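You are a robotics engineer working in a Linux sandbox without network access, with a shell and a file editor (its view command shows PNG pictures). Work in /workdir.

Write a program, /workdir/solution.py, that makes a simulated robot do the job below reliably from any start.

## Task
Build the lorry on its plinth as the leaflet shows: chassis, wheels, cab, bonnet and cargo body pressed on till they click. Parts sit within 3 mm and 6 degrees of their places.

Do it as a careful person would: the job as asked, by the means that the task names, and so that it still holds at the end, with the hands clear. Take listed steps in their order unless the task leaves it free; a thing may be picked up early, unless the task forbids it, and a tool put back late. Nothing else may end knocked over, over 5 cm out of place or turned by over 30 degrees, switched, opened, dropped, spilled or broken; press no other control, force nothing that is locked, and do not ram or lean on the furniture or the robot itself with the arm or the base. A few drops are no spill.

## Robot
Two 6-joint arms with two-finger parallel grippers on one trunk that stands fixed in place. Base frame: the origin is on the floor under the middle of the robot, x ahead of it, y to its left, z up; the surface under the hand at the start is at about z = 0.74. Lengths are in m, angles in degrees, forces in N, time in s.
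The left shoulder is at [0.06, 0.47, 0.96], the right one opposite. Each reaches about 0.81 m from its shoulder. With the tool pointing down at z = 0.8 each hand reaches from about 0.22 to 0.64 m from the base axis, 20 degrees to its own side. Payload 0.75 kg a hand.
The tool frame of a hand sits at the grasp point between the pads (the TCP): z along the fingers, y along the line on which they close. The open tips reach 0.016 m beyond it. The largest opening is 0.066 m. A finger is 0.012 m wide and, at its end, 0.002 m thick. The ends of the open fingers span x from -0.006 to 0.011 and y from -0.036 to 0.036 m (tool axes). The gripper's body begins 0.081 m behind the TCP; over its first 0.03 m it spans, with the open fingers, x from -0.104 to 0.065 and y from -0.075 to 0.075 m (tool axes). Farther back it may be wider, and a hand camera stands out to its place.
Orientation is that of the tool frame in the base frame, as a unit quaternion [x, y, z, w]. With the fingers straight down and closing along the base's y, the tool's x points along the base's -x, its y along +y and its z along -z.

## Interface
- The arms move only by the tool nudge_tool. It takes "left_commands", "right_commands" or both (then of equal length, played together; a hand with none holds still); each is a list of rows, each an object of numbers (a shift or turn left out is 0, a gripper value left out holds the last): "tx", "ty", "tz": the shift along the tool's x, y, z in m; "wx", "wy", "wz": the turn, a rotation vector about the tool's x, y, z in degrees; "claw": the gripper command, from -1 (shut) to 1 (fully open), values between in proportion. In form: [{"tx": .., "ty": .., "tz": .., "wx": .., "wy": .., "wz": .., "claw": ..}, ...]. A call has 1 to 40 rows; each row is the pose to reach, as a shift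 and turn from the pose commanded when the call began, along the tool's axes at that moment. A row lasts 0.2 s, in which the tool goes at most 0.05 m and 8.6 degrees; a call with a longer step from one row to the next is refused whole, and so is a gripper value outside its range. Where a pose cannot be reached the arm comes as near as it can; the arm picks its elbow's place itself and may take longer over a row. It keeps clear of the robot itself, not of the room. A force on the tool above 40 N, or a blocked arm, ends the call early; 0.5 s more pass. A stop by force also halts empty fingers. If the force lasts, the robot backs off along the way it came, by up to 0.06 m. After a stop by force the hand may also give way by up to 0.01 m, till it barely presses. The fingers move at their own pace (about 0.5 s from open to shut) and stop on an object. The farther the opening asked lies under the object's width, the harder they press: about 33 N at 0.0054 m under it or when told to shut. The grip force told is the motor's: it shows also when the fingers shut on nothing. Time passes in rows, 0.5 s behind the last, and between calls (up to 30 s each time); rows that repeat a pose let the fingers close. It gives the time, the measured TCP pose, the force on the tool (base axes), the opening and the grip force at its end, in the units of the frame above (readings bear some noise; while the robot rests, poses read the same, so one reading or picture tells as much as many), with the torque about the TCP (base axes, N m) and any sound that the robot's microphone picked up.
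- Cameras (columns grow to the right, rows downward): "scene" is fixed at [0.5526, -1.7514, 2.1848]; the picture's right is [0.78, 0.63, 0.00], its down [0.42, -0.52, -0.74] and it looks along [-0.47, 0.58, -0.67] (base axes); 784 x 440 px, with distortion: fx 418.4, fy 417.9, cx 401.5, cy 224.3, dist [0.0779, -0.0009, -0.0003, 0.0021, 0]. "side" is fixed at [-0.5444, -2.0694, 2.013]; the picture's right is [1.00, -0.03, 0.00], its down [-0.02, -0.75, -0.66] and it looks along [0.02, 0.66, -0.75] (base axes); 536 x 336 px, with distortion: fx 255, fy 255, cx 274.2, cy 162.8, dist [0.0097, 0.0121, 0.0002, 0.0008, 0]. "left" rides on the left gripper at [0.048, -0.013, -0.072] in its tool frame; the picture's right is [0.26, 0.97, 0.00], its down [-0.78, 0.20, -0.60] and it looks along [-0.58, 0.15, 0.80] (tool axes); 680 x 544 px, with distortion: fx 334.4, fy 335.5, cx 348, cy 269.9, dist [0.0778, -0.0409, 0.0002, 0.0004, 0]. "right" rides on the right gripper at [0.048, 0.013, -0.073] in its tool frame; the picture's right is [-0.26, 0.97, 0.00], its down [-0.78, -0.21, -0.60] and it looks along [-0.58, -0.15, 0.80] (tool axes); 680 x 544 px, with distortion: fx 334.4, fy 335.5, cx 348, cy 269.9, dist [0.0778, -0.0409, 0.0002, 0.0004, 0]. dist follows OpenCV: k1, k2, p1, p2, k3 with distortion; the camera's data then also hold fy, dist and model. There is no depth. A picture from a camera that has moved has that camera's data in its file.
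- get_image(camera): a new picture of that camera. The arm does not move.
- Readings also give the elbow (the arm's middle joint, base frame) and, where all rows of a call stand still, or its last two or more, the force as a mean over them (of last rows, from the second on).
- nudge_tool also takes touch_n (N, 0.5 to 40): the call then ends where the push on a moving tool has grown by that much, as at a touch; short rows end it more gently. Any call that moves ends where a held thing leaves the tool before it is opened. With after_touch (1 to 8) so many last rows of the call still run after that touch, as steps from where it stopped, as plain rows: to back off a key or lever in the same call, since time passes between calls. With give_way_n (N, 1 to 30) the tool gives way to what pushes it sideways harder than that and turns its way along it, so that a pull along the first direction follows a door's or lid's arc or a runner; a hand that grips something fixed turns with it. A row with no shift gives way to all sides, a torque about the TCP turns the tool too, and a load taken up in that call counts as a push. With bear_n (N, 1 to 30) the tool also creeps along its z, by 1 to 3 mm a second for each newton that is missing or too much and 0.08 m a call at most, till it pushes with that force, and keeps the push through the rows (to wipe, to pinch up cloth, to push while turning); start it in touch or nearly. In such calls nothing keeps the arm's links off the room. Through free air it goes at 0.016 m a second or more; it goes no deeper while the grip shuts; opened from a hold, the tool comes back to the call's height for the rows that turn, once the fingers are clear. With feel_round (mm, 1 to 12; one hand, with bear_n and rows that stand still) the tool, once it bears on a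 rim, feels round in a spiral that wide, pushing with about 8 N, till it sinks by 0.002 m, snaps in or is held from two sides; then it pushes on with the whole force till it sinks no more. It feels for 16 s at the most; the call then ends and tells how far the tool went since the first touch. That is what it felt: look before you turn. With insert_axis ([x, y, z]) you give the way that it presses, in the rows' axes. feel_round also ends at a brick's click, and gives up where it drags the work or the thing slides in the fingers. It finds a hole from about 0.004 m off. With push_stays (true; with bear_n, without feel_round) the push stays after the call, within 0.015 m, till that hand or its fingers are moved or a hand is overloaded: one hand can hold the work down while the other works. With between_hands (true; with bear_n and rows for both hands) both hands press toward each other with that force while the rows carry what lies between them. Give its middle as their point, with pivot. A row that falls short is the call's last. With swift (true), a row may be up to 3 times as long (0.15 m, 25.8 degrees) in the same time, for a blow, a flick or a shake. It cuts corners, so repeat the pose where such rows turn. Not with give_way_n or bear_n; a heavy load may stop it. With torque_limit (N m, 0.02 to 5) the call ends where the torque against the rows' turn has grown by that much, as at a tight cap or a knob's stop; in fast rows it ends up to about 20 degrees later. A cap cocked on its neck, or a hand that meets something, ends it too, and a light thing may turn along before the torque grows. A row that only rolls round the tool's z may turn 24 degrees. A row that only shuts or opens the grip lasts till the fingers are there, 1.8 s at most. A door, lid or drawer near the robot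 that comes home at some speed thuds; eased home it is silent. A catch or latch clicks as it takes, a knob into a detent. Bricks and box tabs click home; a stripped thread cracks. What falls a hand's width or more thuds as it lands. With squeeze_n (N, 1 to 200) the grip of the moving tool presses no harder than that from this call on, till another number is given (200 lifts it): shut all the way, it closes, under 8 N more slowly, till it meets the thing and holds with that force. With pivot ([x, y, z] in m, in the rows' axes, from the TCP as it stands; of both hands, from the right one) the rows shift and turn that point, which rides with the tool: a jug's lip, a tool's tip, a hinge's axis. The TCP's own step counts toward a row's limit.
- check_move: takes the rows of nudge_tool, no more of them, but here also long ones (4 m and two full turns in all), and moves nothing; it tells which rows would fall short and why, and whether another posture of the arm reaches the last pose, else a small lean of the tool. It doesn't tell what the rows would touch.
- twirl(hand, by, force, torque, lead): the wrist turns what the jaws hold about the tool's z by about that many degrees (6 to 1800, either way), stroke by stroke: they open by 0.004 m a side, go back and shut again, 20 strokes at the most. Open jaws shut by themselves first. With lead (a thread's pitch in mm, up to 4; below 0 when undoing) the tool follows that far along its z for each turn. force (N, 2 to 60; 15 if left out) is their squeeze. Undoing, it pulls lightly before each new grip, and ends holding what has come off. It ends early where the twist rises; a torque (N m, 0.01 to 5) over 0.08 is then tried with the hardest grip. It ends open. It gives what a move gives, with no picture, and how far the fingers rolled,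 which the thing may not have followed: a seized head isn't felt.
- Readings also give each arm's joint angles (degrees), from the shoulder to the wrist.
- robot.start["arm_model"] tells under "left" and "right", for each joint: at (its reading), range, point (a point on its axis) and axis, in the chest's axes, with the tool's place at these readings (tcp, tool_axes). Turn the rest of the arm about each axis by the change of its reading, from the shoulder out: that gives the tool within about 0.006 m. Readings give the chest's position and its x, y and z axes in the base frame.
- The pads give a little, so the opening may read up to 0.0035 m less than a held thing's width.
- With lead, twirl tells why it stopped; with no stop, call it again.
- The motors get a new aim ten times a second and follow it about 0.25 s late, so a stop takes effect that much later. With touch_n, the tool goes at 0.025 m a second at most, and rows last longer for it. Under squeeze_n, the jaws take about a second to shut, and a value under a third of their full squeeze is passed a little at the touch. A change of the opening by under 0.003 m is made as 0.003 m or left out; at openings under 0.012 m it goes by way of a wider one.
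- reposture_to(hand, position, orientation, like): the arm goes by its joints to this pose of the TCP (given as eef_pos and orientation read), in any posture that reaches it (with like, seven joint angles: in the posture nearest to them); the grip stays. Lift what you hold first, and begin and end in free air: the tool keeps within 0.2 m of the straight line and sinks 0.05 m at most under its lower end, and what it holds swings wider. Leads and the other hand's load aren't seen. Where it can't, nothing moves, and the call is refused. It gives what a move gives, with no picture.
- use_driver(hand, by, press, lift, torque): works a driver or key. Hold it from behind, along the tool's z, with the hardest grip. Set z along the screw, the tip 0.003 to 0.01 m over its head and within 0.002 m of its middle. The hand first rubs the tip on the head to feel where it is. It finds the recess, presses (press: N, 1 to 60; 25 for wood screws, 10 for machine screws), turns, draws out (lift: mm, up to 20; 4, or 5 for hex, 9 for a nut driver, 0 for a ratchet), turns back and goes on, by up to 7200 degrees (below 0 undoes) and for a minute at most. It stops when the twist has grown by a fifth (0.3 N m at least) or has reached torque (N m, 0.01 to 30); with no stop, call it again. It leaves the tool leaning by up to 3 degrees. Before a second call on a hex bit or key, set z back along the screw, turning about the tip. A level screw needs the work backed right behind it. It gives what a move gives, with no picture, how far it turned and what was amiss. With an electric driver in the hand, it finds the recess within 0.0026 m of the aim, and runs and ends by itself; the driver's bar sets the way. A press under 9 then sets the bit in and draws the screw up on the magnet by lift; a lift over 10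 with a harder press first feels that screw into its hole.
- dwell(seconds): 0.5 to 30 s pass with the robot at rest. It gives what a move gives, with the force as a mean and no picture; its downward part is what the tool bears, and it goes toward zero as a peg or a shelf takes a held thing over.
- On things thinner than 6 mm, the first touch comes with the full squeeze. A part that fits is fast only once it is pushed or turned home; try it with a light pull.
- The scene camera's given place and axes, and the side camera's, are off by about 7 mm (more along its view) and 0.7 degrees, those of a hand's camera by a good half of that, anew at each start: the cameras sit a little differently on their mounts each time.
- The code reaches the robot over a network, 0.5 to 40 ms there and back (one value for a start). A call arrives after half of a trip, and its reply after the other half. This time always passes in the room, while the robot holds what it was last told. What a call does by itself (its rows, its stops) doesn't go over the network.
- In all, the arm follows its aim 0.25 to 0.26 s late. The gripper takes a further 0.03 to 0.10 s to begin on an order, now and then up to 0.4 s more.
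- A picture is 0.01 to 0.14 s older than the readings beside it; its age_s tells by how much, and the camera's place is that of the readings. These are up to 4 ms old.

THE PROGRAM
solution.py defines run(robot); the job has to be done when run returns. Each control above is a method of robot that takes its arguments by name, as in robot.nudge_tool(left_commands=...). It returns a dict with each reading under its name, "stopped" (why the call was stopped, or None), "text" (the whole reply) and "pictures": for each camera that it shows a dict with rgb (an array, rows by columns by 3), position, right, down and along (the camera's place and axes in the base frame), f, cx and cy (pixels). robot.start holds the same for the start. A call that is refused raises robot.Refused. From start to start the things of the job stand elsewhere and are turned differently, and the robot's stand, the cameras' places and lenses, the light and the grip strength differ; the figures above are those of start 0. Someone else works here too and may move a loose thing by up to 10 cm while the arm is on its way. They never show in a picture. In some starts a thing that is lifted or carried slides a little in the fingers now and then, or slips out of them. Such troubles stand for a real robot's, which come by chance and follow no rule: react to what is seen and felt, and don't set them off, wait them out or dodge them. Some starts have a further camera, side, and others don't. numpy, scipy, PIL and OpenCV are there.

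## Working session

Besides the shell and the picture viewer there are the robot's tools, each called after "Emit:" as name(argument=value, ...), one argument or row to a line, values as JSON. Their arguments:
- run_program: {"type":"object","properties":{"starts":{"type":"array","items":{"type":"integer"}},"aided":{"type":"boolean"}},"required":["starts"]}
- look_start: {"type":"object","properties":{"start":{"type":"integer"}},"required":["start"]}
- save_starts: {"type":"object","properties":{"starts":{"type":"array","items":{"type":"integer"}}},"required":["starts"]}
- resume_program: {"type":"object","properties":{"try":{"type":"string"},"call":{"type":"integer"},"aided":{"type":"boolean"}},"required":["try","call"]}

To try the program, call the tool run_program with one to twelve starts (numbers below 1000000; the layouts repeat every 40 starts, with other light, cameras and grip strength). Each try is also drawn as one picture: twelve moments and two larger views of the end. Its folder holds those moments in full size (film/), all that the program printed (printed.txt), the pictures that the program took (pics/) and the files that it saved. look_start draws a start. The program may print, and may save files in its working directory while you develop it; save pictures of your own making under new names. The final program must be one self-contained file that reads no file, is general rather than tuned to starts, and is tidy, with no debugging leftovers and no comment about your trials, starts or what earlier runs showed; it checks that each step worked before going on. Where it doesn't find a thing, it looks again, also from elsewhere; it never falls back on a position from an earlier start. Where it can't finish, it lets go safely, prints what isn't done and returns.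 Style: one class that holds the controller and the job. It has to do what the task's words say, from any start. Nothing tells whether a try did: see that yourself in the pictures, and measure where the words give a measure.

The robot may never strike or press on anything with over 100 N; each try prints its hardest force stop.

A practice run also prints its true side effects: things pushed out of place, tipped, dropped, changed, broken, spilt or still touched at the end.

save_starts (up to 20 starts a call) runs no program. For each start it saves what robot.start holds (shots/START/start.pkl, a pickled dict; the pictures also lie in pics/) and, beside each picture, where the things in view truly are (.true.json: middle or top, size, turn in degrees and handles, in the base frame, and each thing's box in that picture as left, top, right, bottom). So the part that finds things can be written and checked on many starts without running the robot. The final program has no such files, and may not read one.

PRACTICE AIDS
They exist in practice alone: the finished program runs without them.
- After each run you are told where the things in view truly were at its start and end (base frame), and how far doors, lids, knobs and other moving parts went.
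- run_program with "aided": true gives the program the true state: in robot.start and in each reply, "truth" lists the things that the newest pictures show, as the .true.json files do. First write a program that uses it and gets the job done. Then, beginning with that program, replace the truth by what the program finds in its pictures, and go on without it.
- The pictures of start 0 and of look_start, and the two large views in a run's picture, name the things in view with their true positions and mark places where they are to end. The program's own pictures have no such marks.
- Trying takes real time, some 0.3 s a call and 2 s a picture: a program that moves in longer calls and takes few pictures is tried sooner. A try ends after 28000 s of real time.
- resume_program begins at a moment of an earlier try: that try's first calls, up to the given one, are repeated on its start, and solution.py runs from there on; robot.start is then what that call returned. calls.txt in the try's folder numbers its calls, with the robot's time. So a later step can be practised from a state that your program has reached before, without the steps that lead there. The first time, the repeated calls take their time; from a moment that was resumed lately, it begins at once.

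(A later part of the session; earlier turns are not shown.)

```bash
cd /workdir && cat dev/seatgap.py; echo ------; cat /tmp/p4.py; echo ------; cat dev/py; echo -----; cat dev/harness.py
```

```text
exec(open('/workdir/dev/replay.py').read())
b=state(11); b.plinth.T=pose((0.42,0.07,TABLE))
for index in (10,11):
    for i,p in enumerate(b.parts[:index]):
        T=b.place(i); p.parent=b.carrier(i); p.T=inverse(b.where(p.parent))@T
    body=b.parts[index]; g=body.form.grasps; goal=b.place(index); out=goal[:3,2]*0.078
    ends=b.both_ratings(body,goal,out,DROP_PLAY); items=b.obstacles([body]); levels=np.arange(0,0.05,0.003)
    for arm,e in zip(b.arms,ends):
        for k in np.flatnonzero(np.isfinite(e.costs)):
            rear=PASSAGES[index][1]/1000*(levels>0.012)
            T=goal@pose(np.outer(levels,Z)+np.outer(rear,X))@g.tools[k]
            gaps=b.room(arm,b.joints(arm,T),g.widths[k],items,0.006)
            print(index,arm.name,k,'pinch',apply(g.tools[k],PINCH_POINT)*1e3,'z',np.round(g.tools[k][:3,2],2),'x',np.round(g.tools[k][2,0],1),'cost %.1f+%.1f'%(e.costs[k],g.costs[k]),'min %.1f at %d, end %.1f'%(gaps.min()*1e3,levels[gaps.argmin()]*1e3,gaps[0]*1e3))
------
from snap import *
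np.set_printoptions(precision=1,suppress=True,linewidth=220)
def gaps(folder,k,index):
    b,arm,view,tag=load(folder,k); body=b.parts[index]; cab=b.parts[7]
    fine=skin(finger_solids()[:1],0.7)+Y*arm.width/2; fine=np.vstack([fine,fine*[1,-1,1]])
    print(folder,k,tag,'w %.1f'%(arm.width*1e3),'pinch',apply(inverse(body.T),PINCH_POINT)*1e3,'z',inverse(body.T)[:3,2]*10,'x',inverse(body.T)[:3,0]*10, 'now',gap(b.place(index),b.where(body))*[1e3,1e3,1e3,57,57,57])
    for dy in (0,-1):
        row=[]
        for h in (13,9,6,3,0):
            T=b.place(index)@pose((0,dy/1000*np.sign(STEPS[index][1][1]),h/1000))@inverse(body.T)
            d=np.array([clearance([(cab.form,b.where(cab))],pose(apply(T,fine)),np.zeros((1,3)),0.0,0.004)])[0]
            row.append('%d: %.1f @%s'%(h,d.min()*1e3,np.round(apply(inverse(b.where(cab))@T,fine[d.argmin()])*1e3)))
        print('   dy',dy,' | '.join(row))
for k in (200,202,206,212,233,266,272): gaps('033_start40',k,11)
f=open('/workdir/runs/033_start40/servo.pkl','rb')
while True:
    try: tag,n,t=pickle.load(f)
    except EOFError: break
    if tag=='11 seat' and len(t)>70:
        print(n); print(t[::max(len(t)//24,1)][:,[0,5,6,2,3,4]].T)
------
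#!/bin/sh
cd /workdir/dev; OMP_NUM_THREADS=1 PYTHONPATH=/workdir/dev:$PYTHONPATH python3 "$@"
-----
import pickle, time, traceback
np.set_printoptions(precision=1, suppress=True, linewidth=200)
LIMIT = 12
SUBSETS = {}
KNOWN = {0: [0.338, 0.436, 0.99, 0.289, -0.012, 1.015], 1: [0.318, 0.361, 1.042, 0.399, -0.593, 0.937], 2: [0.353, 0.457, 0.99, 0.287, 0.037, 0.95], 3: [0.296, 0.422, 1.044, 0.287, 0.032, 0.95], 4: [0.394, 0.38, 1.005, 0.287, -0.046, 1.061], 5: [0.332, 0.351, 1.034, 0.286, 0.044, 0.95], 6: [0.334, 0.299, 1.028, 0.354, -0.01, 0.984], 7: [0.36, 0.453, 1.079, 0.409, -0.558, 0.938], 8: [0.32, 0.417, 1.03, 0.403, -0.581, 0.94], 9: [0.319, 0.448, 1.01, 0.286, 0.045, 0.95], 10: [0.321, 0.36, 1.007, 0.289, 0.017, 0.951], 11: [0.359, 0.295, 1.022, 0.353, 0.004, 0.98], 12: [0.413, 0.41, 0.996, 0.406, -0.571, 0.941], 13: [0.381, 0.439, 1.038, 0.402, -0.585, 0.938], 14: [0.348, 0.454, 1.045, 0.401, -0.587, 0.937], 15: [0.458, 0.386, 0.984, 0.353, -0.032, 1.03], 16: [0.423, 0.389, 0.981, 0.396, -0.604, 0.987], 17: [0.381, 0.377, 1.025, 0.29, 0.007, 1.007], 18: [0.35, 0.328, 0.981, 0.29, -0.006, 1.003], 19: [0.35, 0.416, 1.077, 0.29, 0.005, 1.04], 20: [0.378, 0.359, 0.998, 0.29, -0.006, 1.056], 21: [0.348, 0.363, 1.007, 0.29, -0.016, 1.019], 22: [0.355, 0.449, 0.997, 0.287, 0.032, 0.95], 23: [0.371, 0.443, 0.976, 0.399, -0.594, 0.938], 24: [0.345, 0.346, 0.999, 0.396, -0.605, 0.975], 25: [0.371, 0.443, 0.989, 0.29, 0.001, 0.999], 26: [0.393, 0.433, 1.038, 0.399, -0.592, 0.938], 27: [0.442, 0.385, 1.049, 0.29, 0.008, 1.037], 28: [0.396, 0.432, 1.023, 0.287, 0.035, 0.95], 29: [0.307, 0.331, 1.072, 0.289, 0.006, 0.951], 30: [0.358, 0.421, 1.019, 0.4, -0.592, 0.94], 31: [0.348, 0.471, 1.045, 0.289, 0.018, 0.95], 32: [0.368, 0.32, 1.018, 0.35, -0.056, 1.02], 33: [0.364, 0.316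, 0.976, 0.399, -0.595, 0.981], 34: [0.334, 0.332, 1.02, 0.288, -0.028, 1.022], 35: [0.296, 0.345, 1.077, 0.394, -0.606, 0.942], 36: [0.444, 0.358, 1.024, 0.391, -0.616, 0.959], 37: [0.26, 0.4, 0.982, 0.41, -0.561, 0.962], 38: [0.401, 0.403, 1.036, 0.353, -0.028, 0.99], 39: [0.342, 0.346, 0.988, 0.29, 0.006, 1.049]}
class Logged:
    def __init__(s, robot, log): s.robot, s.log, s.start, s.Refused, s.n, s.t, s.calls, s.pictures, s.truth, s.last = robot, log, robot.start, robot.Refused, 0, 0, [], {}, {}, []
    def __getattr__(s, name):
        def call(**k):
            r = getattr(s.robot, name)(**k); s.n += 1
            if r.get('truth'): s.last = r['truth'] if isinstance(r['truth'], list) else next((v for v in r['truth'].values() if isinstance(v, list)), [])
            if name == 'get_image':
                s.pictures[k['camera']] = r['pictures'][k['camera']]
                if 'heard' in r['text']: s.log('  #%d image %s' % (s.n, r['text']))
                return r
            s.t = r.get('time', s.t)
            hands = [h for h in ('left', 'right') if h + '_commands' in k or k.get('hand') == h]
            s.calls.append((s.n, name, k, {a: b for a, b in r.items() if a not in ('pictures', 'truth')}))
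            if name == 'dwell' and 'heard' not in r['text']: return r
            if name == 'nudge_tool' and max(len(k.get(h + '_commands', [])) for h in hands) == 1 and 'heard' not in r['text'] and not r['stopped']: return r
            extra = [l for l in r['text'].splitlines() if not l.startswith(('time', 'left', 'right', 'chest'))]
            s.log('  #%d %s %s %s' % (s.n, name[:6], ' '.join('%s n%d %s F%s w%.1f g%.0f' % (h[0], len(k.get(h + '_commands', [])),
                  np.array([k[h + '_commands'][-1][a] * 1e3 for a in ('tx', 'ty', 'tz')]) if h + '_commands' in k else '', np.array(r[h + '_force']), r[h + '_gripper_width'] * 1e3, r[h + '_grip_force']) for h in hands),
                  {a: b for a, b in k.items() if a not in ('left_commands', 'right_commands', 'position', 'orientation', 'like', 'hand')} or '') + ' | '.join(extra))
            return r
        return call
class Dev(LorryBuilder):
    def __init__(s, robot):
        s.file = open('log.txt', 'w'); s.k = 0; s.tag = 'survey'; s.store = open('views.pkl', 'wb'); s.servo = open('servo.pkl', 'wb')
        super().__init__(Logged(robot, s.write))
    def skips(s, index):
        p = np.r_[s.robot.start['left_eef_pos'], s.robot.start['right_eef_pos']]; k = min(KNOWN, key=lambda k: np.abs(p - KNOWN[k]).max())
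        return index not in SUBSETS.get(k, range(20))
    def write(s, text): s.file.write(text + '\n'); s.file.flush()
    def note(s, text, v=None):
        s.write('%5.0f %s: %s %s' % (s.robot.t, s.tag, text, '' if v is None else '%s %s' % (v[:3] * 1e3, np.degrees(v[3:]))))
        if text.startswith(('before', 'crept', 'result')) and s.robot.last:
            out = []
            for b in (s.parts[int(s.tag.split()[0])], s.plinth):
                c = [x for x in s.robot.last if 'centre' in x and b.kind[:4].replace('tank', 'fuel') in x['name'].replace('cab roof', 'roof').replace('cab', 'cab ')]
                if c:
                    x = min(c, key=lambda x: np.linalg.norm(x['centre'] - s.middle(b))); out.append(((s.middle(b) - x['centre']) * 1e3, x.get('tilt')))
            if len(out) == 2: s.write('        truth: est-true rel. plinth %s tilt %s (plinth %s)' % (out[0][0] - out[1][0], out[0][1], out[1][0]))
    def setback(s, e):
        s.setbacks = getattr(s, 'setbacks', 0) + 1
        s.note('SETBACK %r' % e); s.write(''.join(traceback.format_tb(e.__traceback__)[-4:]) if type(e) is not RuntimeError else '    at ' + '>'.join(f.name for f in traceback.extract_tb(e.__traceback__)))
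        if s.setbacks >= LIMIT: raise SystemError('too many setbacks')
    def judge(s, body, fits, margin):
        super().judge(body, fits, margin)
        s.note('judge %s found %s sure %s at %s up %s | ' % (body.kind, body.found, body.sure, s.middle(body) * 1e3, np.round(body.T[2, :3] * 10)) + ' '.join('%.0f(c%.0f s%.2f n%d)' % (f.rating, f.colours, f.score, f.seen) for f in fits))
    def shove(s, slab, goal):
        s.note('shove ' + slab.kind, gap(slab.T, goal)); super().shove(slab, goal); s.note('shoved', gap(goal, slab.T))
    def snapshot(s):
        return dict(bodies=[(b.kind, b.T.copy(), b.found, None if b.parent is None else getattr(b.parent, 'name', None) or [x is b.parent for x in s.bodies].index(True)) for b in s.bodies],
                    cal=[a.calibration.copy() for a in s.arms], reply={k: v for k, v in s.reply.items() if k != 'pictures'}, cov=np.float32(s.covariance.diagonal()))
    def trace(s, left, aside, load, keenness, stuck): s.traced.append((left * 1e3, np.linalg.norm(aside) * 1e3, load, keenness, stuck, *aside * 1e3))
    def creep(s, *a):
        s.traced = []
        try: super().creep(*a)
        finally:
            t = np.array(s.traced); pickle.dump((s.tag, s.robot.n, t), s.servo); s.servo.flush(); e = max(1, len(t) // 14)
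            s.write('  creep e%.0f n%d (left/aside/press) ' % (a[-1] * 1e3, len(t)) + ' '.join('%.1f/%.1f/%.0f' % tuple(r[:3]) for r in t[::-1][::e][::-1]))
    def search(s, body, views):
        score, T = body.score, body.T; super().search(body, views); s.note('search %s from %.2f' % (body.kind, score), gap(T, body.T))
    def look(s, arms):
        views = super().look(arms)
        for view in views:
            s.k += 1; view.k = s.k; pic = dict(s.robot.pictures[view.arm.name]); pic['rgb'] = s.robot.n
            pickle.dump((view.arm.name, pic, s.snapshot(), s.tag), s.store); s.store.flush()
        return views
    def observe(s, arms, *a, **k):
        tools, held, plinth = [s.tool(arm) for arm in arms], arms[0].held, s.plinth.T; T = held and held.T
        views = super().observe(arms, *a, **k)
        for view in views:
            items, owners = s.scene(view); im = np.ascontiguousarray((255 * np.clip(view.rgb / 255, 0, 1) ** 0.75).astype(np.uint8)[..., ::-1])
            e = outline(view, items, [i for i, o in enumerate(owners) if o is not None], 4.0)
            for (u, v), i in zip(e.uv, e.item): im[int(v + .5), int(u + .5)] = (0, 255, 255) if owners[i] is held else (255, 0, 255)
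            cv2.putText(im, '%d %s' % (view.k, s.tag), (5, 535), 0, 0.7, (0, 255, 0), 2); cv2.imwrite('ov%03d.jpg' % view.k, im, [1, 85])
        mm = np.array([1e3] * 3 + [57.3] * 3)
        s.write('  look %s tool %s plinth %s ' % ([v.k for v in views], gap(tools[0], s.tool(arms[0]))[:3] * 1e3, (gap(plinth, s.plinth.T) * mm)[[0, 1, 5]])
                + ('hand %s ' % (gap(T @ inverse(T), held.T @ inverse(T)) * mm) if held else '') + ' '.join('%s:%.2f/%d' % (b.kind[:4], b.score, b.seen) for b in s.bodies if b.found and b.seen > 40 and (not b.fitted or b.score < 0.45)))
        return views
    def finish(s):
        pickle.dump(s.robot.calls, open('calls.pkl', 'wb'))
```

```bash
cd /workdir && cat src/e_state.py
```

```text
# ---------------------------------------------------------------- the controller and the job

# How far an arm may be off: its joints' zeros, their sag, its camera's seat, and its joints in the present posture.
CALIBRATION = np.radians([1.5, 1, 1, 2.5, 2, 2.5] + [0.01, 0.5, 0.5, 0.3, 0.3, 0.01]
                         + [0.17] * 3 + [0.4] * 3 + [0.12] * 6)
VIEW_NOISE = np.array([0.0003] * 3 + [0.001] * 3)
# How a part slips in the fingers, a slab slides and a part tumbles: millimetres and degrees.
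SLIP, SLIDE, TUMBLE = np.array([[[4, 0.4, 4], [2, 16, 2]], [[10, 10, 0.1], [0.02, 0.02, 3]], [[3, 3, 3], [8, 8, 8]]])
GOOD_FIT = 0.45
WIDE_FIT = ((20, (10, 6, 4)), (9, (3, 2)), (4, (1.4, 1)))
WIDEST_FIT = ((32, (18, 12, 8)),) + WIDE_FIT
FINE_FIT = ((10, (5, 3, 2)), (4, (1.4, 1)))
# Views of the left mat, mirrored for the right one: offset, direction, distance and the wrist's spin.
MAT_VIEWS = [((0, 0, 0), (0.4, 0, -1), 0.44, 0), ((0, 0, 0), (0.3, -0.4, -1), 0.38, 100),
             ((0, 0.02, 0), (0.35, 0.2, -1), 0.38, -100), ((0.07, 0.05, 0), (0.35, 0, -1), 0.29, 0),
             ((-0.07, 0.04, 0), (-0.1, 0, -1), 0.29, 0), ((0, -0.23, 0), (0.35, -0.55, -1), 0.38, 40)]
LARGE = 0.09
# Rounds of a search by colours: how many points of a part count, how many poses are kept and how far they are varied.
SIFTINGS = [(30, 120, 0.12), (60, 60, 0.06), (60, 30, 0.03), (150, 16, 0.015), (150, 12, 0.008)]
HOVER, LIFT, PICK_PLAY, DROP_PLAY, BLOCKED = 0.045, 0.03, 0.005, 0.0, 0.0035
REGRASP_COST, HANDOVER_COST, EASY_MEETING, AWKWARD = 7, 3, 4, 5
# The plinth is towed before the cab covers the chassis, and no nearer than the seats allow. Before these steps:
# how far the left arm may have to stretch to the rear axle, and how far the plinth may come forward of the mats.
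TOWS, NEAREST_STATION = {1: (0.675, 0.08), 4: (0.578, 0.11), 7: (0.578, 0.133)}, 0.38
# Pushing it back: the bumper's edge, the fingers' edge and opening, and how far it can go sideways for each metre.
BUMPER, FINGER_EDGE, PUSHING_WIDTH, SIDEWAYS = (-0.144, 0, 0.0228), np.array([0.0105, 0, 0.0057]), 0.06, 0.13
# Views of one spot: direction, mirrored for the right arm, and the wrist's spin.
SPOT_VIEWS = [((0.35, 0, -1), 0), ((0.2, -0.6, -1), 100), ((-0.1, 0.45, -1), -100)]
# The rising forces of a press and of the hand that braces against it, and the newtons that meet a metre of slip.
CLICK_FORCES, BRACE_FORCES, SLIP_STIFFNESS = (8, 14, 19, 24, 28, 32, 32), (8, 16, 22, 27), 700
# In newtons: the squeeze on a mat's edges, the drag of a mat and of the plinth, and the downward push in towing.
SQUEEZE, DRAGS, BEARING = 17, (7.5, 14), 8
# How far the command may run ahead of a creeping hand: along its way, at the mouth of a hole, and sideways.
LEADS = 0.007, 0.003, 0.007
PARK = np.array([0, -22, 118, 0, 80, 0.0])


class LorryBuilder:
    """Finds the parts with the hand cameras, and fits them one by one in the leaflet's order."""

    def __init__(self, robot):
        self.robot = robot
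        self.forms = {kind: shape(solids) for kind, solids in kit_solids().items()}
        self.forms.update(blade=shape(finger_solids()[:1]), knuckle=shape(finger_solids()[1:], 0.1),
                          hand=shape(hand_solids(), 9),
                          forearm=shape([box(span(45), span(45), (0, 300), 'finger')], 9))
        for name, side in (('left', 1), ('right', -1)):
            self.forms[name + ' mat'] = shape(mat_solids(side))
            self.forms[name + ' stands'] = shape(mat_solids(side)[1:], 9)
        self.platform = shape([box((-400, 180), span(600), (600, 840), 'finger')], 9), np.eye(4)
        self.furniture = [(shape(solids, 9), pose((0.34, 0.32, TABLE))) for solids in furniture_solids()]
        self.table = self.furniture[0]
        self.finger_skin = np.vstack([skin(finger_solids()[:1], 3.5), skin(finger_solids()[1:], 10)])
        self.hand_skin = skin(hand_solids(), 14)
        self.hand_corners = (points := self.hand_balls(0.01)[0])[ConvexHull(points).vertices]
        for kind in PINCHES:
            form = self.forms[kind]
            form.aspects, form.rests, form.grasps = aspects(form), rests(form, kind in ROUND), self.grasps(kind)
        self.covariance = np.diag(np.tile(CALIBRATION, 2) ** 2)
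        self.pokes = downward_turns()
        self.bodies, self.mats, self.parts, self.plinth = [], [], [], None
        self.snaps, self.pops, self.sprung, self.undone = 0, 0, np.zeros((2, 3)), []
        self.random = np.random.default_rng(0)
        self.scatter = np.vstack([np.zeros(3), self.random.normal(size=(400, 3))])
        self.arms = self.left, self.right = [
            Record(name=name, side=side, slot=slot, calibration=np.zeros(24), mount=camera_mount(side), command=None,
                   lag=np.array([[-0.15, -1.5, -0.45, -0.1, -0.3, -0.2], [0.15, -0.05, 0.4, 0.1, 0.2, 0.2]]),
                   q=PARK, parent=None, claw=1.0, held=None, grip=0.0, adrift=True)
            for name, side, slot in (('left', 1, 0), ('right', -1, 24))]
        for arm in self.arms:
            tools = offering_poses()
            costs = self.awkwardness(arm, tools, 0 * Z) + 8 * (tools[:, 2, 3] - tools[0, 2, 3])
            arm.offers = tools[costs < 6], costs[costs < 6]
        self.read(robot.start)

    # ------------------------------------------------------------ what is known: arms, cameras and bodies

    def read(self, reply):
        self.reply = reply
        for arm in self.arms:
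            turned = Rotation.from_quat(reply[arm.name + '_orientation']).as_matrix()
            arm.reading = pose(reply[arm.name + '_eef_pos'], turned)
            q = fused(arm.side, arm.reading, np.delete(reply[arm.name + '_joint angles'], 2) - JOINT_ZERO)
            self.fade(arm, np.linalg.norm(q - arm.q))
            arm.q, arm.width, arm.force = q, reply[arm.name + '_gripper_width'], np.array(reply[arm.name + '_force'])
        for sound in re.findall(r'heard:.*', reply['text']):
            self.snaps += sound.count('snap') + sound.count('click')
            self.pops += sound.count('pop')
            for body in [part for part in self.parts if part.clicked and 'pop' in sound]:
                self.sprung = [apply(inverse(self.plinth.T) @ self.tool(arm), PINCH_POINT) for arm in self.arms]
                self.shake(body, 0.8, 1)

    def fade(self, arm, degrees):
        """Forgets an arm's error in its last posture as it moves away from that."""
        k, kept = arm.slot + np.arange(18, 24), np.exp(-degrees / 60)
        arm.calibration[18:] *= kept
        self.covariance[k] *= kept
        self.covariance[:, k] *= kept
        self.covariance[k, k] += (1 - kept ** 2) * CALIBRATION[18:] ** 2

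    @staticmethod
    def fail(reason):
        raise RuntimeError(reason)

    def other(self, arm):
        return self.right if arm is self.left else self.left

    def misreading(self, arm, q):
        zero, sag, _, present = np.degrees(arm.calibration).reshape(4, 6)
        return zero + sag * gravity_load(arm.side, q) + present

    def tool(self, arm, q=None):
        """Where the tool truly is at a reading."""
        q = arm.q if q is None else q
        return forward(arm.side, q + self.misreading(arm, q)).tool

    def joints(self, arm, T):
        """The reading at which the tool truly is at T."""
        q = joints_for(arm.side, T)
        return q - self.misreading(arm, q)

    def add_body(self, kind):
        body = Record(kind=kind, form=self.forms[kind], slot=len(self.covariance), parent=None, T=np.eye(4),
                      found=False, hidden=False, sure=False, fitted=False, clicked=False, refused=False,
                      slid=False, score=0.0, seen=0, presses=0, shunned=0.0, home=None)
        self.covariance = block_diag(self.covariance, np.eye(6))
        self.bodies.append(body)
        return body

    def doubt(self, body, millimetres, degrees):
        """Restarts a body's uncertainty, in its parent's axes."""
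        k = slice(body.slot, body.slot + 6)
        self.covariance[k], self.covariance[:, k] = 0, 0
        self.covariance[k, k] = np.diag(np.r_[np.ones(3) * millimetres / 1000, np.radians(np.ones(3) * degrees)] ** 2)

    def shake(self, body, millimetres, degrees):
        """Adds to a body's uncertainty."""
        k = np.arange(6) + body.slot
        self.covariance[k, k] += np.r_[np.ones(3) * millimetres / 1000, np.radians(np.ones(3) * degrees)] ** 2

    def where(self, thing):
        """The pose of a body, or of an arm's tool."""
        if not hasattr(thing, 'form'):
            return self.tool(thing)
        return thing.T if thing.parent is None else self.where(thing.parent) @ thing.T

    def rides(self, thing, carrier):
        return thing is not None and (thing is carrier or self.rides(thing.parent, carrier))

    def middle(self, body):
        return apply(self.where(body), centre(body.form))

    def attach(self, body, parent):
        """Lets a body ride on an arm, on another body or on nothing from now on."""
        T = self.where(body)
        body.parent, body.T = parent, np.eye(4)
        body.T = inverse(self.where(body)) @ T
        for arm in self.arms:
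            arm.held = body if arm is parent else None if arm.held is body else arm.held

    def items(self, but=()):
        return [(b.form, self.where(b)) for b in self.bodies if b.found and not any(b is other for other in but)]

    def correct(self, change):
        for arm in self.arms:
            arm.calibration += change[arm.slot:arm.slot + 24]
        for body in self.bodies:
            pivot = pose(apply(body.T, centre(body.form)))
            body.T = pivot @ step(change[body.slot:body.slot + 6]) @ inverse(pivot) @ body.T

    # ------------------------------------------------------------ looking

    def look(self, arms):
        """A view from each of the arms, once they are at rest."""
        self.read(self.robot.dwell(seconds=0.5))
        views = list(map(develop, [self.robot.get_image(camera=arm.name)['pictures'][arm.name] for arm in arms]))
        for arm, view in zip(arms, views):
            view.arm, view.q, view.opening, view.other = arm, arm.q, arm.width, self.limbs(self.other(arm))
            view.error, view.noise, view.camera = np.zeros(6), VIEW_NOISE, None
            fingers = np.median(view.tones[-100:-40, np.r_[10:60, -60:-10]], (0, 1))
            view.cast[1:] = (fingers - TONES[PAINTS.index('finger')])[1:]
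        return views

    def camera(self, view):
        if view.camera is not None:
            return view.camera
        return self.tool(view.arm, view.q) @ step(view.error) @ view.arm.mount @ step(view.arm.calibration[12:18])

    def fingers(self, T, opening):
        return [(self.forms[name], T @ pose(Y * flip * opening / 2, np.diag([1, flip, 1])))
                for flip in (1, -1) for name in ('blade', 'knuckle')]

    def scene(self, view, column=0, size=0):
        """All that a view shows, in the camera's axes, and (with size) how it moves there as the state changes."""
        arm, to_camera = view.arm, inverse(self.camera(view))
        tool = inverse(arm.mount @ step(arm.calibration[12:18]))
        items = self.fingers(tool, view.opening) + [(form, to_camera @ T) for form, T in view.other + [self.table]]
        owners = [arm, None, arm] + [None] * (len(items) - 3)
        for body in self.bodies:
            if body.found and not body.hidden:
                items.append((body.form, tool @ body.T if body.parent is arm else to_camera @ self.where(body)))
                owners.append(body)
        if not size:
            return items, owners
        on_hand = np.zeros((6, size))
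        on_hand[:, arm.slot + 12:arm.slot + 18] = -np.eye(6)
        in_room = on_hand - adjoint(to_camera) @ self.arm_rates(arm, view.q, size)
        in_room[:, column:column + 6] = -adjoint(tool)
        rates = []
        for owner, (_, T) in zip(owners, items):
            rates.append(on_hand if self.rides(owner, arm) else in_room)
            while owner is not None and owner is not arm:
                own = np.zeros((6, size))
                if hasattr(owner, 'form'):
                    T = T @ inverse(owner.T)
                    own[:, owner.slot:owner.slot + 6] = adjoint(T @ pose(apply(owner.T, centre(owner.form))))
                else:
                    own = adjoint(to_camera) @ self.arm_rates(owner, owner.q, size)
                rates[-1], owner = rates[-1] + own, owner.parent
        return items, owners, rates

    def arm_rates(self, arm, q, size):
        chain, rates = forward(arm.side, q + self.misreading(arm, q)), np.zeros((6, size))
        twists = np.c_[np.cross(chain.points, chain.axes), chain.axes].T
        rates[:, arm.slot:arm.slot + 24] = np.c_[twists, twists * gravity_load(arm.side, q), np.zeros((6, 6)), twists]
        return rates

    def balance(self, view):
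        """Takes the picture's exposure and colour cast from the surfaces that should show in it."""
        uv = pixel_grid((0, 0), view.size, 16)
        paint = cast(self.scene(view)[0], np.zeros(3), sight(view, uv)).paint
        known = np.isin(paint, [PAINTS.index(name) for name in ('mat', 'slate', 'olive', 'tan')]) & usable(view, uv)
        if known.sum() > 30:
            view.cast = np.median(sample(view.tones, uv[known]) - TONES[paint[known]], 0)

    def edge_terms(self, views, reach, only):
        """For each view and thing in it: its edge points' candidates, and how they move with the state."""
        terms, first = [], len(self.covariance)
        for k, view in enumerate(views):
            items, owners, rates = self.scene(view, first + 6 * k, first + 6 * len(views))
            chosen = [i for i, owner in enumerate(owners)
                      if owner is not None and (only is None or self.rides(owner, only))]
            edges = outline(view, items, chosen, 3.0)
            if len(edges.uv):
                offsets, merits = edge_candidates(view, edges, reach)
                motion = edge_rates(view, edges)
                terms += [
                    Record(owner=owners[i], offsets=offsets[m], merits=merits[m], motion=motion[m], rates=rates[i])
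                    for i in chosen if (m := edges.item == i).any()]
        return terms

    def adjust(self, views, schedule=FINE_FIT, only=None):
        """Fits the arms' calibration and all poses, or only one body's pose, to the edges in the views."""
        first = len(self.covariance)
        prior = block_diag(self.covariance, *[np.diag(view.noise ** 2) for view in views])
        moved = np.concatenate([np.zeros(first)] + [view.error for view in views])
        free = np.arange(len(prior)) if only is None else only.slot + np.arange(6)
        information = np.linalg.inv(prior[np.ix_(free, free)])
        for reach, blurs in schedule:
            for view in views if only is None else ():
                self.balance(view)
            terms, change = self.edge_terms(views, reach, only), np.zeros(len(prior))
            for blur in np.repeat(blurs, 3):
                matrix, pull = information.copy(), -information @ moved[free]
                for term in terms:
                    aim, term.trust = assign(term.offsets, term.merits, term.motion @ (term.rates @ change), blur)
                    faith = np.clip(term.trust.mean() * 6 - 1.2, 0.02, 1)
                    weights = term.trust * faith / blur ** 2 / (1 + len(aim) / 80)
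                    rates, weighted = term.rates[:, free], term.motion.T * weights
                    matrix += rates.T @ (weighted @ term.motion @ rates)
                    pull += rates.T @ (weighted @ aim)
                change[free] = np.linalg.solve(matrix, pull)
            self.correct(change)
            moved += change
            for view, error in zip(views, moved[first:].reshape(-1, 6)):
                view.error = error.copy()
        if only is None:
            self.covariance = np.linalg.inv(matrix)[:first, :first]
        for body in self.bodies if only is None else [only]:
            body.seen, score = self.agreement(body, [term for term in terms if self.rides(term.owner, body)])
            kept = 0 if only else max(1 - body.seen / 100, 0)
            body.score = kept * body.score + (1 - kept) * score

    @staticmethod
    def agreement(body, terms):
        """The number of a body's edge points and their mean trust; a long body has to agree both along and across."""
        trust = np.concatenate([np.zeros(0)] + [term.trust for term in terms])
        score = trust.sum() / (len(trust) + 1)
        if terms and body.form.size > 0.15:
            pulls = np.vstack([term.motion @ term.rates[:, body.slot:body.slot + 3] for term in terms])
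            pulls = (pulls @ body.T[:3, :2]) ** 2
            pulls /= pulls.sum(1, keepdims=True) + 1e-9
            score = min(score, *(trust @ pulls + 20 * score) / (pulls.sum(0) + 20) + 0.06)
        return len(trust), score

    def search(self, body, views):
        """Fits a body from other poses near its own, and keeps one that is the more clearly better the farther off."""
        held = any(body is arm.held for arm in self.arms)
        spread = SLIP if held else TUMBLE if body.kind in PINCHES else SLIDE
        pivot, start, seen = pose(PINCH_POINT if held else apply(body.T, centre(body.form))), body.T, body.seen
        best = max(body.score, 0.38 * (spread is SLIDE)) ** 2 * seen, start
        self.doubt(body, *spread)
        for shift, angles in self.random.normal(size=(10, 2, 3)) * spread:
            body.T = pivot @ step(np.r_[shift / 1000, np.radians(angles)]) @ inverse(pivot) @ start
            self.adjust(views, WIDE_FIT, only=body)
            merit = body.score ** 2 * min(body.seen, seen) / (1.12 + 1.4 * np.linalg.norm(gap(start, body.T)[3:]))
            best = max(best, (merit, body.T), key=lambda fit: fit[0])
            if body.score > GOOD_FIT + 0.05 and best[1] is body.T:
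                break
        body.T = best[1]
        self.doubt(body, *spread / 3)

    def observe(self, arms, schedule=FINE_FIT, suspects=()):
        """Fits all to a view from each of the arms; suspects that fit badly are tried in other poses."""
        views = self.look(arms)
        for view in views:
            view.noise = VIEW_NOISE / 5
            self.fade(view.arm, 1)
        self.adjust(views, schedule)
        for body in suspects:
            if body.score < GOOD_FIT and body.seen > 40:
                self.search(body, views)
                self.adjust(views)
        for view in views:
            view.camera = self.camera(view)
        return views
```

```bash
cd /workdir && cat src/g_move.py
```

```text
    # ------------------------------------------------------------ moving

    def play(self, tracks):
        """Sends (arm, commanded poses) tracks in step; tells whether they ran to their end."""
        length = max(len(poses) for _, poses in tracks)
        for begin in range(0, length, 40):
            rows, ends = {}, []
            for arm, poses in tracks:
                poses = [poses[min(k, len(poses) - 1)] for k in range(begin, min(begin + 40, length))]
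                shifts = [gap(arm.command, T) * ([1] * 3 + [180 / np.pi] * 3) for T in poses]
                rows[arm.name + '_commands'] = [
                    dict(zip(('tx', 'ty', 'tz', 'wx', 'wy', 'wz'), map(float, v)), claw=arm.claw) for v in shifts]
                ends.append(poses[-1])
            self.read(self.robot.nudge_tool(**rows))
            text, stopped = self.reply['text'], self.reply['stopped']
            for (arm, _), end in zip(tracks, ends):
                arm.command = arm.reading if stopped else end
                arm.adrift |= bool(stopped) or 'out of reach' in text
            if stopped:
                return False
        return True

    def drive(self, tracks):
        """Plays tracks that have to run to their end."""
        if not self.play([(arm, self.bridged(arm.command, poses)) for arm, poses in tracks]):
            raise RuntimeError(self.reply['stopped'])

    def lead(self, arm, q, drift):
        """How far the command has to lead soft joints that drift up (1), down (-1) or not at all."""
        sag = np.array([[[0, 0.85, 0.2, 0.2, 0.2, 0]], [[0, 0.3, 0.2, 0.2, 0.2, 0]]]) * gravity_load(arm.side, q)
        falling, rising = arm.lag[:, None] - sag
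        return (rising + falling) / 2 + drift * (rising - falling) / 2

    def track(self, arm, waypoints, pace, force=np.zeros(3)):
        """Commanded poses that take the readings through the waypoints, and the joints' drift at the end."""
        path = [arm.q]
        for q in waypoints:
            tools = forward(arm.side, np.linspace(path[-1], q, 9)).tool
            strides = np.linalg.norm(np.reshape([gap(A, B) for A, B in zip(tools, tools[1:])], (-1, 2, 3)), axis=2)
            path += list(np.linspace(path[-1], q, int(8 * (strides / [0.032, 0.11]).max() / pace) + 2)[1:])
        drifts = [np.zeros(6)]
        for change in np.diff(path, axis=0):
            drifts.append(np.clip(drifts[-1] + change / 0.1, -1, 1))
        path, drifts = np.array(path[1:] + path[-1:] * 2), np.array(drifts[1:] + drifts[-1:] + drifts[:1])
        commands = path + self.lead(arm, path, drifts) + give(arm.side, path, force, TIP)
        return forward(arm.side, commands).tool, drifts[-2]

    @staticmethod
    def bridged(start, poses):
        """The poses, with others in between wherever a row would be too long."""
        rows = [start]
        for T in poses:
            last, v = rows[-1], gap(rows[-1], T)
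            count = int(max(np.linalg.norm(v[:3]) / 0.048, np.linalg.norm(v[3:]) / 0.145)) + 1
            rows += [last @ step(v * k / count) for k in range(1, count + 1)]
        return rows[1:]

    def follow(self, arm, waypoints, pace=1.0, learn=True):
        poses, drift = self.track(arm, waypoints, pace)
        self.drive([(arm, poses)])
        if learn:
            arm.lag += 0.3 * np.clip(waypoints[-1] - arm.q, -0.4, 0.4) * np.array([drift == -1, drift == 1])

    def line(self, arm, T):
        """Waypoints of the straight way to T, as far as the arm reaches."""
        start = self.tool(arm)
        v = gap(start, T)
        count = int(np.linalg.norm(v[:3]) / 0.012) + 1
        q = self.joints(arm, np.array([start @ step(v * k / count) for k in range(1, count + 1)]))
        return list(q[np.cumprod(joint_room(q) > -4) > 0]) or [arm.q]

    def settle(self, arm, T, within):
        """Goes straight to a pose nearby, and corrects until the readings agree; tells whether the way was free.

        Small corrections spare the shoulder, which sticks the most."""
        way, least = unit(gap(self.tool(arm), T)[:3]), np.inf
        for rounds in range(6):
            error, change = gap(self.tool(arm), T), self.joints(arm, T) - arm.q
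            off, turned = np.linalg.norm(error.reshape(2, 3), axis=1)
            least = min(least, np.linalg.norm(error[:3] - way * min(error[:3] @ way, 0)))
            if off < within and turned < 0.018 or rounds > (2 if least > BLOCKED else 4):
                break
            if rounds and abs(change[1]) < 0.6:
                rates = point_rates(arm.side, arm.q, PINCH_POINT) * np.repeat([1, 0.06], 3)[:, None]
                self.follow(arm, [arm.q + np.linalg.lstsq(rates * (np.arange(6) != 1), rates @ change, None)[0]], 0.4)
            else:
                self.follow(arm, self.line(arm, T), 0.4)
        return least < BLOCKED

    def open_to(self, arm, width):
        arm.claw = float(np.clip(2 * width / FULL_OPENING - 1, -1, 1))
        self.drive([(arm, [arm.command] * 2)])

    def park(self, arm):
        """Takes an arm out of the way; there, an absolute move makes its commanded pose known again."""
        if arm.command is not None and np.abs(arm.q - PARK).max() > 4:
            self.travel(arm, PARK)
        if arm.adrift:
            arm.command, arm.adrift = forward(arm.side, PARK).tool, False
            self.read(self.robot.reposture_to(
                hand=arm.name, position=arm.command[:3, 3].tolist(), like=np.insert(PARK, 2, 0).tolist(),
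                orientation=Rotation.from_matrix(arm.command[:3, :3]).as_quat().tolist()))

    def exert(self, arm, T, force, point):
        """Pushes with a point of the tool, so that the tool keeps the pose T for all that its joints give."""
        q = self.joints(arm, T)[None]
        bend = give(arm.side, q, force, point)
        command = forward(arm.side, q + bend + self.lead(arm, q, np.clip(bend / 0.2, -1, 1))).tool[0]
        self.drive([(arm, [arm.command @ step(gap(arm.command, command) / 2), command, command])])

    def push(self, arm, way, point, forces):
        """Pushes along a way, harder and harder, till it clicks or gives way; level pushes slant down, never up."""
        start, extra, sounds = self.tool(arm), np.zeros(3), self.snaps + self.pops
        slanted = way - Z * 0.25 * (1 + way[2])
        for force in forces:
            shift = self.tool(arm)[:3, 3] - start[:3, 3]
            ahead, slip = way * (shift @ way), shift - way * (shift @ way)
            if self.snaps + self.pops > sounds or np.linalg.norm(ahead + 0.6 * slip) > 0.008:
                break
            wanted = slanted * force - SLIP_STIFFNESS * slip
            self.exert(arm, pose(ahead) @ start, wanted + extra, point)
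            extra = np.clip(extra + 0.6 * np.clip(wanted + arm.force, -5, 5), -10, (10, 10, -10 * way[2]))

    def lean(self, arm, degrees):
        """Sets the joints' aims so far from where they would rest."""
        q = arm.q[None]
        way = gap(arm.command, forward(arm.side, q + self.lead(arm, q, 0) + degrees).tool[0])
        shares = np.linspace(0, 1, int(np.linalg.norm(way[:3]) / 0.012) + 2)[1:]
        self.drive([(arm, [arm.command @ step(way * share) for share in shares])])

    def relax(self, arm, force=np.zeros(3)):
        self.lean(arm, give(arm.side, arm.q, force, PINCH_POINT))

    def band(self, arm):
        """The middle and the half width of the leads within which an arm's joints stick."""
        middle, edge = self.lead(arm, np.array([arm.q] * 2), np.c_[0:2])
        return middle, 0.85 * (edge - middle)

    def steer(self, arm, point, wanted, bias):
        """The plain shift of the command that makes the sticking joints move a point as wanted, and their changes."""
        rates, (middle, half) = point_rates(arm.side, arm.q, point), self.band(arm)
        lead, shift = np.clip(joints_for(arm.side, arm.command) - arm.q - middle - bias, -half, half), np.zeros(3)
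        for reach in (0.002, 0.001, 0.0005, 0.0002):
            shifts = shift + reach * self.scatter
            leads = lead + shifts @ np.linalg.inv(rates)[:, :3].T
            changes = leads - (1 - CREEPING) * np.clip(leads, -half, half)
            errors = (changes @ rates.T - np.r_[wanted, 0, 0, 0]) * np.repeat([1, 0.04], 3)
            k = ((errors ** 2).sum(1) + 0.01 * (shifts ** 2).sum(1)).argmin()
            shift = shifts[k]
        return shift, changes[k]

    def creep(self, arm, T, point, way, entry):
        """Edges a point of the tool along a way to where it is at T; where it catches, from entry on, it circles."""
        heading = np.linalg.solve(point_rates(arm.side, arm.q, point), np.r_[way, 0, 0, 0])
        self.lean(arm, self.band(arm)[1] * np.clip(heading * 0.03, -0.8, 0.8))
        across, bias, offset, mark, stuck, free = np.linalg.svd(way[None])[2][1:], 0.0, 0.0, np.inf, 0, 0.0
        slack, sounds = (arm.command - arm.reading)[:3, 3], self.snaps + self.pops
        for _ in range(160):
            error, q = apply(T, point) - apply(self.tool(arm), point), arm.q
            left, lead, stuck = error @ way, (arm.command - arm.reading)[:3, 3] @ way, stuck + 1
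            aside, clear, inside = error - way * left, left > entry + 0.002, left < entry - 0.003
            if left < mark - 0.0007:
                offset = -aside if stuck > 9 and not clear else offset
                free = lead if left > entry or mark > 1 else min(lead, free + 0.001)
                mark, stuck = left, 0
            angle = np.sqrt(5.5 * max(stuck - 7, 0)) * (not clear)
            self.trace(left, aside, (lead - free) * 1000, -arm.force @ way, stuck)  # dev
            arrived = left < (0.0015 if stuck > 3 else -0.001)
            blocked = angle > 15 or stuck > 15 and (clear or not entry)
            if arrived or blocked or self.snaps + self.pops > sounds:
                break
            aside = aside + offset + np.array([np.cos(angle), np.sin(angle)]) @ across * angle * 0.00013
            ahead = 0.0014 if inside else 0.001 * np.clip(1.5 - np.linalg.norm(aside) / 0.001, 0.4, 1)
            shift, changes = self.steer(arm, point, aside * (0.25 if inside else 0.5) + way * ahead, bias)
            strain = across @ ((arm.command - arm.reading)[:3, 3] + shift - slack) @ across
            shift -= strain * (1 - LEADS[2] / max(np.linalg.norm(strain), LEADS[2]))
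            shift -= way * max(lead + shift @ way - free - LEADS[not (clear or inside)] - 0.0001 * stuck, 0)
            self.drive([(arm, [pose(shift) @ arm.command])])
            bias = np.clip(bias + 0.3 * (changes - arm.q + q), -0.4, 0.4)
        self.drive([(arm, [pose(way * min(free - lead, 0)) @ arm.command])])

    # ------------------------------------------------------------ keeping clear

    def limbs(self, arm, q=None):
        """An arm's fingers, hand and forearm as obstacles."""
        q = arm.q if q is None else q
        chain = forward(arm.side, q + self.misreading(arm, q))
        along = Rotation.align_vectors([chain.points[3] - chain.points[2]], [Z])[0].as_matrix()
        return self.fingers(chain.tool, arm.width) + [
            (self.forms['hand'], chain.tool), (self.forms['forearm'], pose(chain.points[2], along))]

    def obstacles(self, but=()):
        return self.furniture + [self.platform] + self.items(but)

    def hand_balls(self, width):
        """The hand as balls in the tool's axes; they grow with the distance from the fingertips."""
        finger = self.finger_skin + Y * width / 2
        points = np.vstack([finger, finger * [1, -1, 1], self.hand_skin])
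        return points, np.interp(-points[:, 2], [0.0, 0.04, 0.1], [0, 0.002, 0.006])

    def room(self, arm, q, width, items, limit=0.008, load=None):
        """The least gap between the items and an arm, with the body that it holds, at each of many readings."""
        chain = forward(arm.side, q + self.misreading(arm, q))
        points, radii = self.hand_balls(width)
        if load:
            extra = apply(load.T, load.form.points[load.form.lottery < 0.25])
            points, radii = np.vstack([points, extra]), np.r_[radii, np.zeros(len(extra))]
        forearms = pose(chain.points[:, 2], chain.axes[:, 3, :, None] * -arm.side * Z)
        return np.minimum(clearance(items, chain.tool, points, radii, limit),
                          clearance(items, forearms, np.linspace(0 * Z, FOREARM * Z, 8), 0.04, limit))

    def route(self, arm, q):
        """Waypoints of the lowest clear way to a reading, with the hand drawn back at its ends if need be; or none."""
        items, options = self.obstacles([arm.held]) + self.limbs(self.other(arm)), []
        for backs in ((0, 0), (0, 0.07), (0.07, 0), (0.07, 0.07)):
            ends = [self.joints(arm, self.tool(arm, end) @ pose(-Z * back)) if back else end
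                    for end, back in zip((arm.q, q), backs)]
            if any(back and joint_room(end) < -3 for end, back in zip(ends, backs)):
                continue
            for height in (0, 0.05, 0.1, 0.16, 0.22):
                top = self.tool(arm, np.array(ends))[:, 2, 3].max() + height
                route = [arm.q, ends[0]] + [self.raised(arm, end, top) for end in ends if height] + [ends[1], q]
                route = route[:1] + [b for a, b in zip(route, route[1:]) if a is not b]
                path = np.vstack([np.linspace(a, b, int(np.abs(b - a).max() / 1.5) + 2)
                                  for a, b in zip(route, route[1:])])
                gaps = self.room(arm, path, arm.width, items, 0.025, arm.held)
                tips = self.tool(arm, path)[:, :3, 3]
                wanted = np.minimum(*[gaps[k] - 0.002 + 0.15 * np.linalg.norm(tips - tips[k], axis=1) for k in (0, -1)])
                if gaps.min() > min(gaps[0], gaps[-1], 0.002) - 0.001:
                    options.append(((gaps - np.minimum(wanted, 0.024)).min(), route))
                    if options[-1][0] > 0:
                        break
            if options:
                return max(options, key=lambda option: option[0])[1][1:]
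        return []

    def travel(self, arm, q):
        """Goes a clear way to a reading; if there is none, by way of the parking place or with the other arm parked."""
        route = self.route(arm, q)
        if not route:
            mover = self.other(arm) if q is PARK else arm
            self.follow(mover, self.route(mover, PARK) or self.fail('no clear way'))
        self.follow(arm, route or self.route(arm, q) or self.fail('no clear way'))

    def raised(self, arm, q, level):
        """A reading with the tool above where it is at q: straight up as far as it reaches, then from the shoulder."""
        T = self.tool(arm, q)
        for share in (1, 0.7, 0.4, 0):
            higher = self.joints(arm, pose(Z * share * (level - T[2, 3])) @ T)
            if joint_room(higher) > -3 and np.abs(higher - q).max() < 50:
                break
        reach = np.hypot(T[0, 3] - 0.06, T[1, 3] - 0.47 * arm.side)
        return higher - np.eye(6)[1] * np.degrees((1 - share) * (level - T[2, 3]) / reach)

    def face(self, arm, target, sights, turned=0.0, avoid=()):
        """Makes the camera look at a point, by the cheapest sight that the arm can take; tells whether it could."""
        lens, tools, costs = arm.mount @ pose(rotation=turn(X, 16)), [], []
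        for direction, distance, cost in sights:
            rolls = Rotation.align_vectors([direction], [Z])[0].as_matrix() @ about(Z, np.arange(0, 360, 15))
            tools += list(pose(target - direction * distance, rolls) @ inverse(lens))
            costs += [cost] * len(rolls)
        q = self.joints(arm, np.array(tools))
        costs = costs + 0.7 * np.abs(q[:, 3]) + 0.5 * np.abs(q[:, 5] - turned) + 1e4 * (joint_room(q) < 4)
        items = self.obstacles([arm.held]) + self.limbs(self.other(arm)) + list(avoid)
        for some in np.array_split(np.argsort(costs)[:(costs < 1e4).sum()], 20):
            clear = some[self.room(arm, q[some], arm.width, items, 0.03, arm.held) > 0.029] if len(some) else some
            route = self.route(arm, q[clear[0]]) if len(clear) else []
            if route:
                self.follow(arm, route)
                return True
        return False

    def watch(self, holder, carrier, T):
        """Brings the free hand to where it sees a part go onto its carrier at T; returns the arms that see it."""
        arm, body, spot = self.other(holder), holder.held, (T @ holder.held.T)[:3, 3]
        marks = [apply(self.where(thing), thing.form.points) for thing in (body, carrier)]
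        marks = [points[np.argsort(np.linalg.norm(points - spot, axis=1) * self.random.random(len(points)))[:120]]
                 for points in marks]
        items, own = self.items() + self.limbs(holder), unit(spot - (T @ holder.mount)[:3, 3])
        directions = [turn(Z, heading) @ turn(Y, dip) @ X for heading in range(0, 360, 20) for dip in (22, 36, 50)]
        merits = []
        for direction in directions:
            eye = spot - direction * 0.2
            shown = [(cast(items, eye, unit(points - eye)).t > np.linalg.norm(points - eye, axis=1) - 0.001).mean()
                     for points in marks]
            merits.append(np.sqrt(np.prod(np.add(shown, 0.01))) * (0.3 + np.linalg.norm(np.cross(direction, own))))
        sights = [(direction, distance, 300 * (1 - merit / max(merits)) + 900 * distance)
                  for direction, merit in zip(directions, merits) for distance in (0.17, 0.21, 0.26, 0.32)]
        ahead = [limb for back in (0, HOVER) for limb in self.limbs(holder, self.joints(holder, T @ pose(-Z * back)))]
        self.open_freely(arm, FULL_OPENING)
        return [holder, arm] if self.face(arm, spot, sights, avoid=ahead) else [holder]

    def back_off(self, arm):
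        """Draws the hand back along its fingers or upward, whichever is clearer."""
        T, items = self.tool(arm), self.obstacles([arm.held])
        ways = [self.line(arm, pose(way * HOVER) @ T) for way in (-T[:3, 2], unit(Z - T[:3, 2]), Z)]
        gaps = [self.room(arm, np.array(way), arm.width, items, 0.005, arm.held).min() + 5e-4 * len(way)
                for way in ways]
        self.follow(arm, ways[int(np.argmax(gaps))], 0.3, learn=False)

    def open_freely(self, arm, width):
        """Opens or shuts an empty hand, drawing it back first where the fingers lack room."""
        for _ in range(2):
            if self.room(arm, arm.q[None], width, self.obstacles())[0] < 0.005:
                self.back_off(arm)
        self.open_to(arm, width)
```

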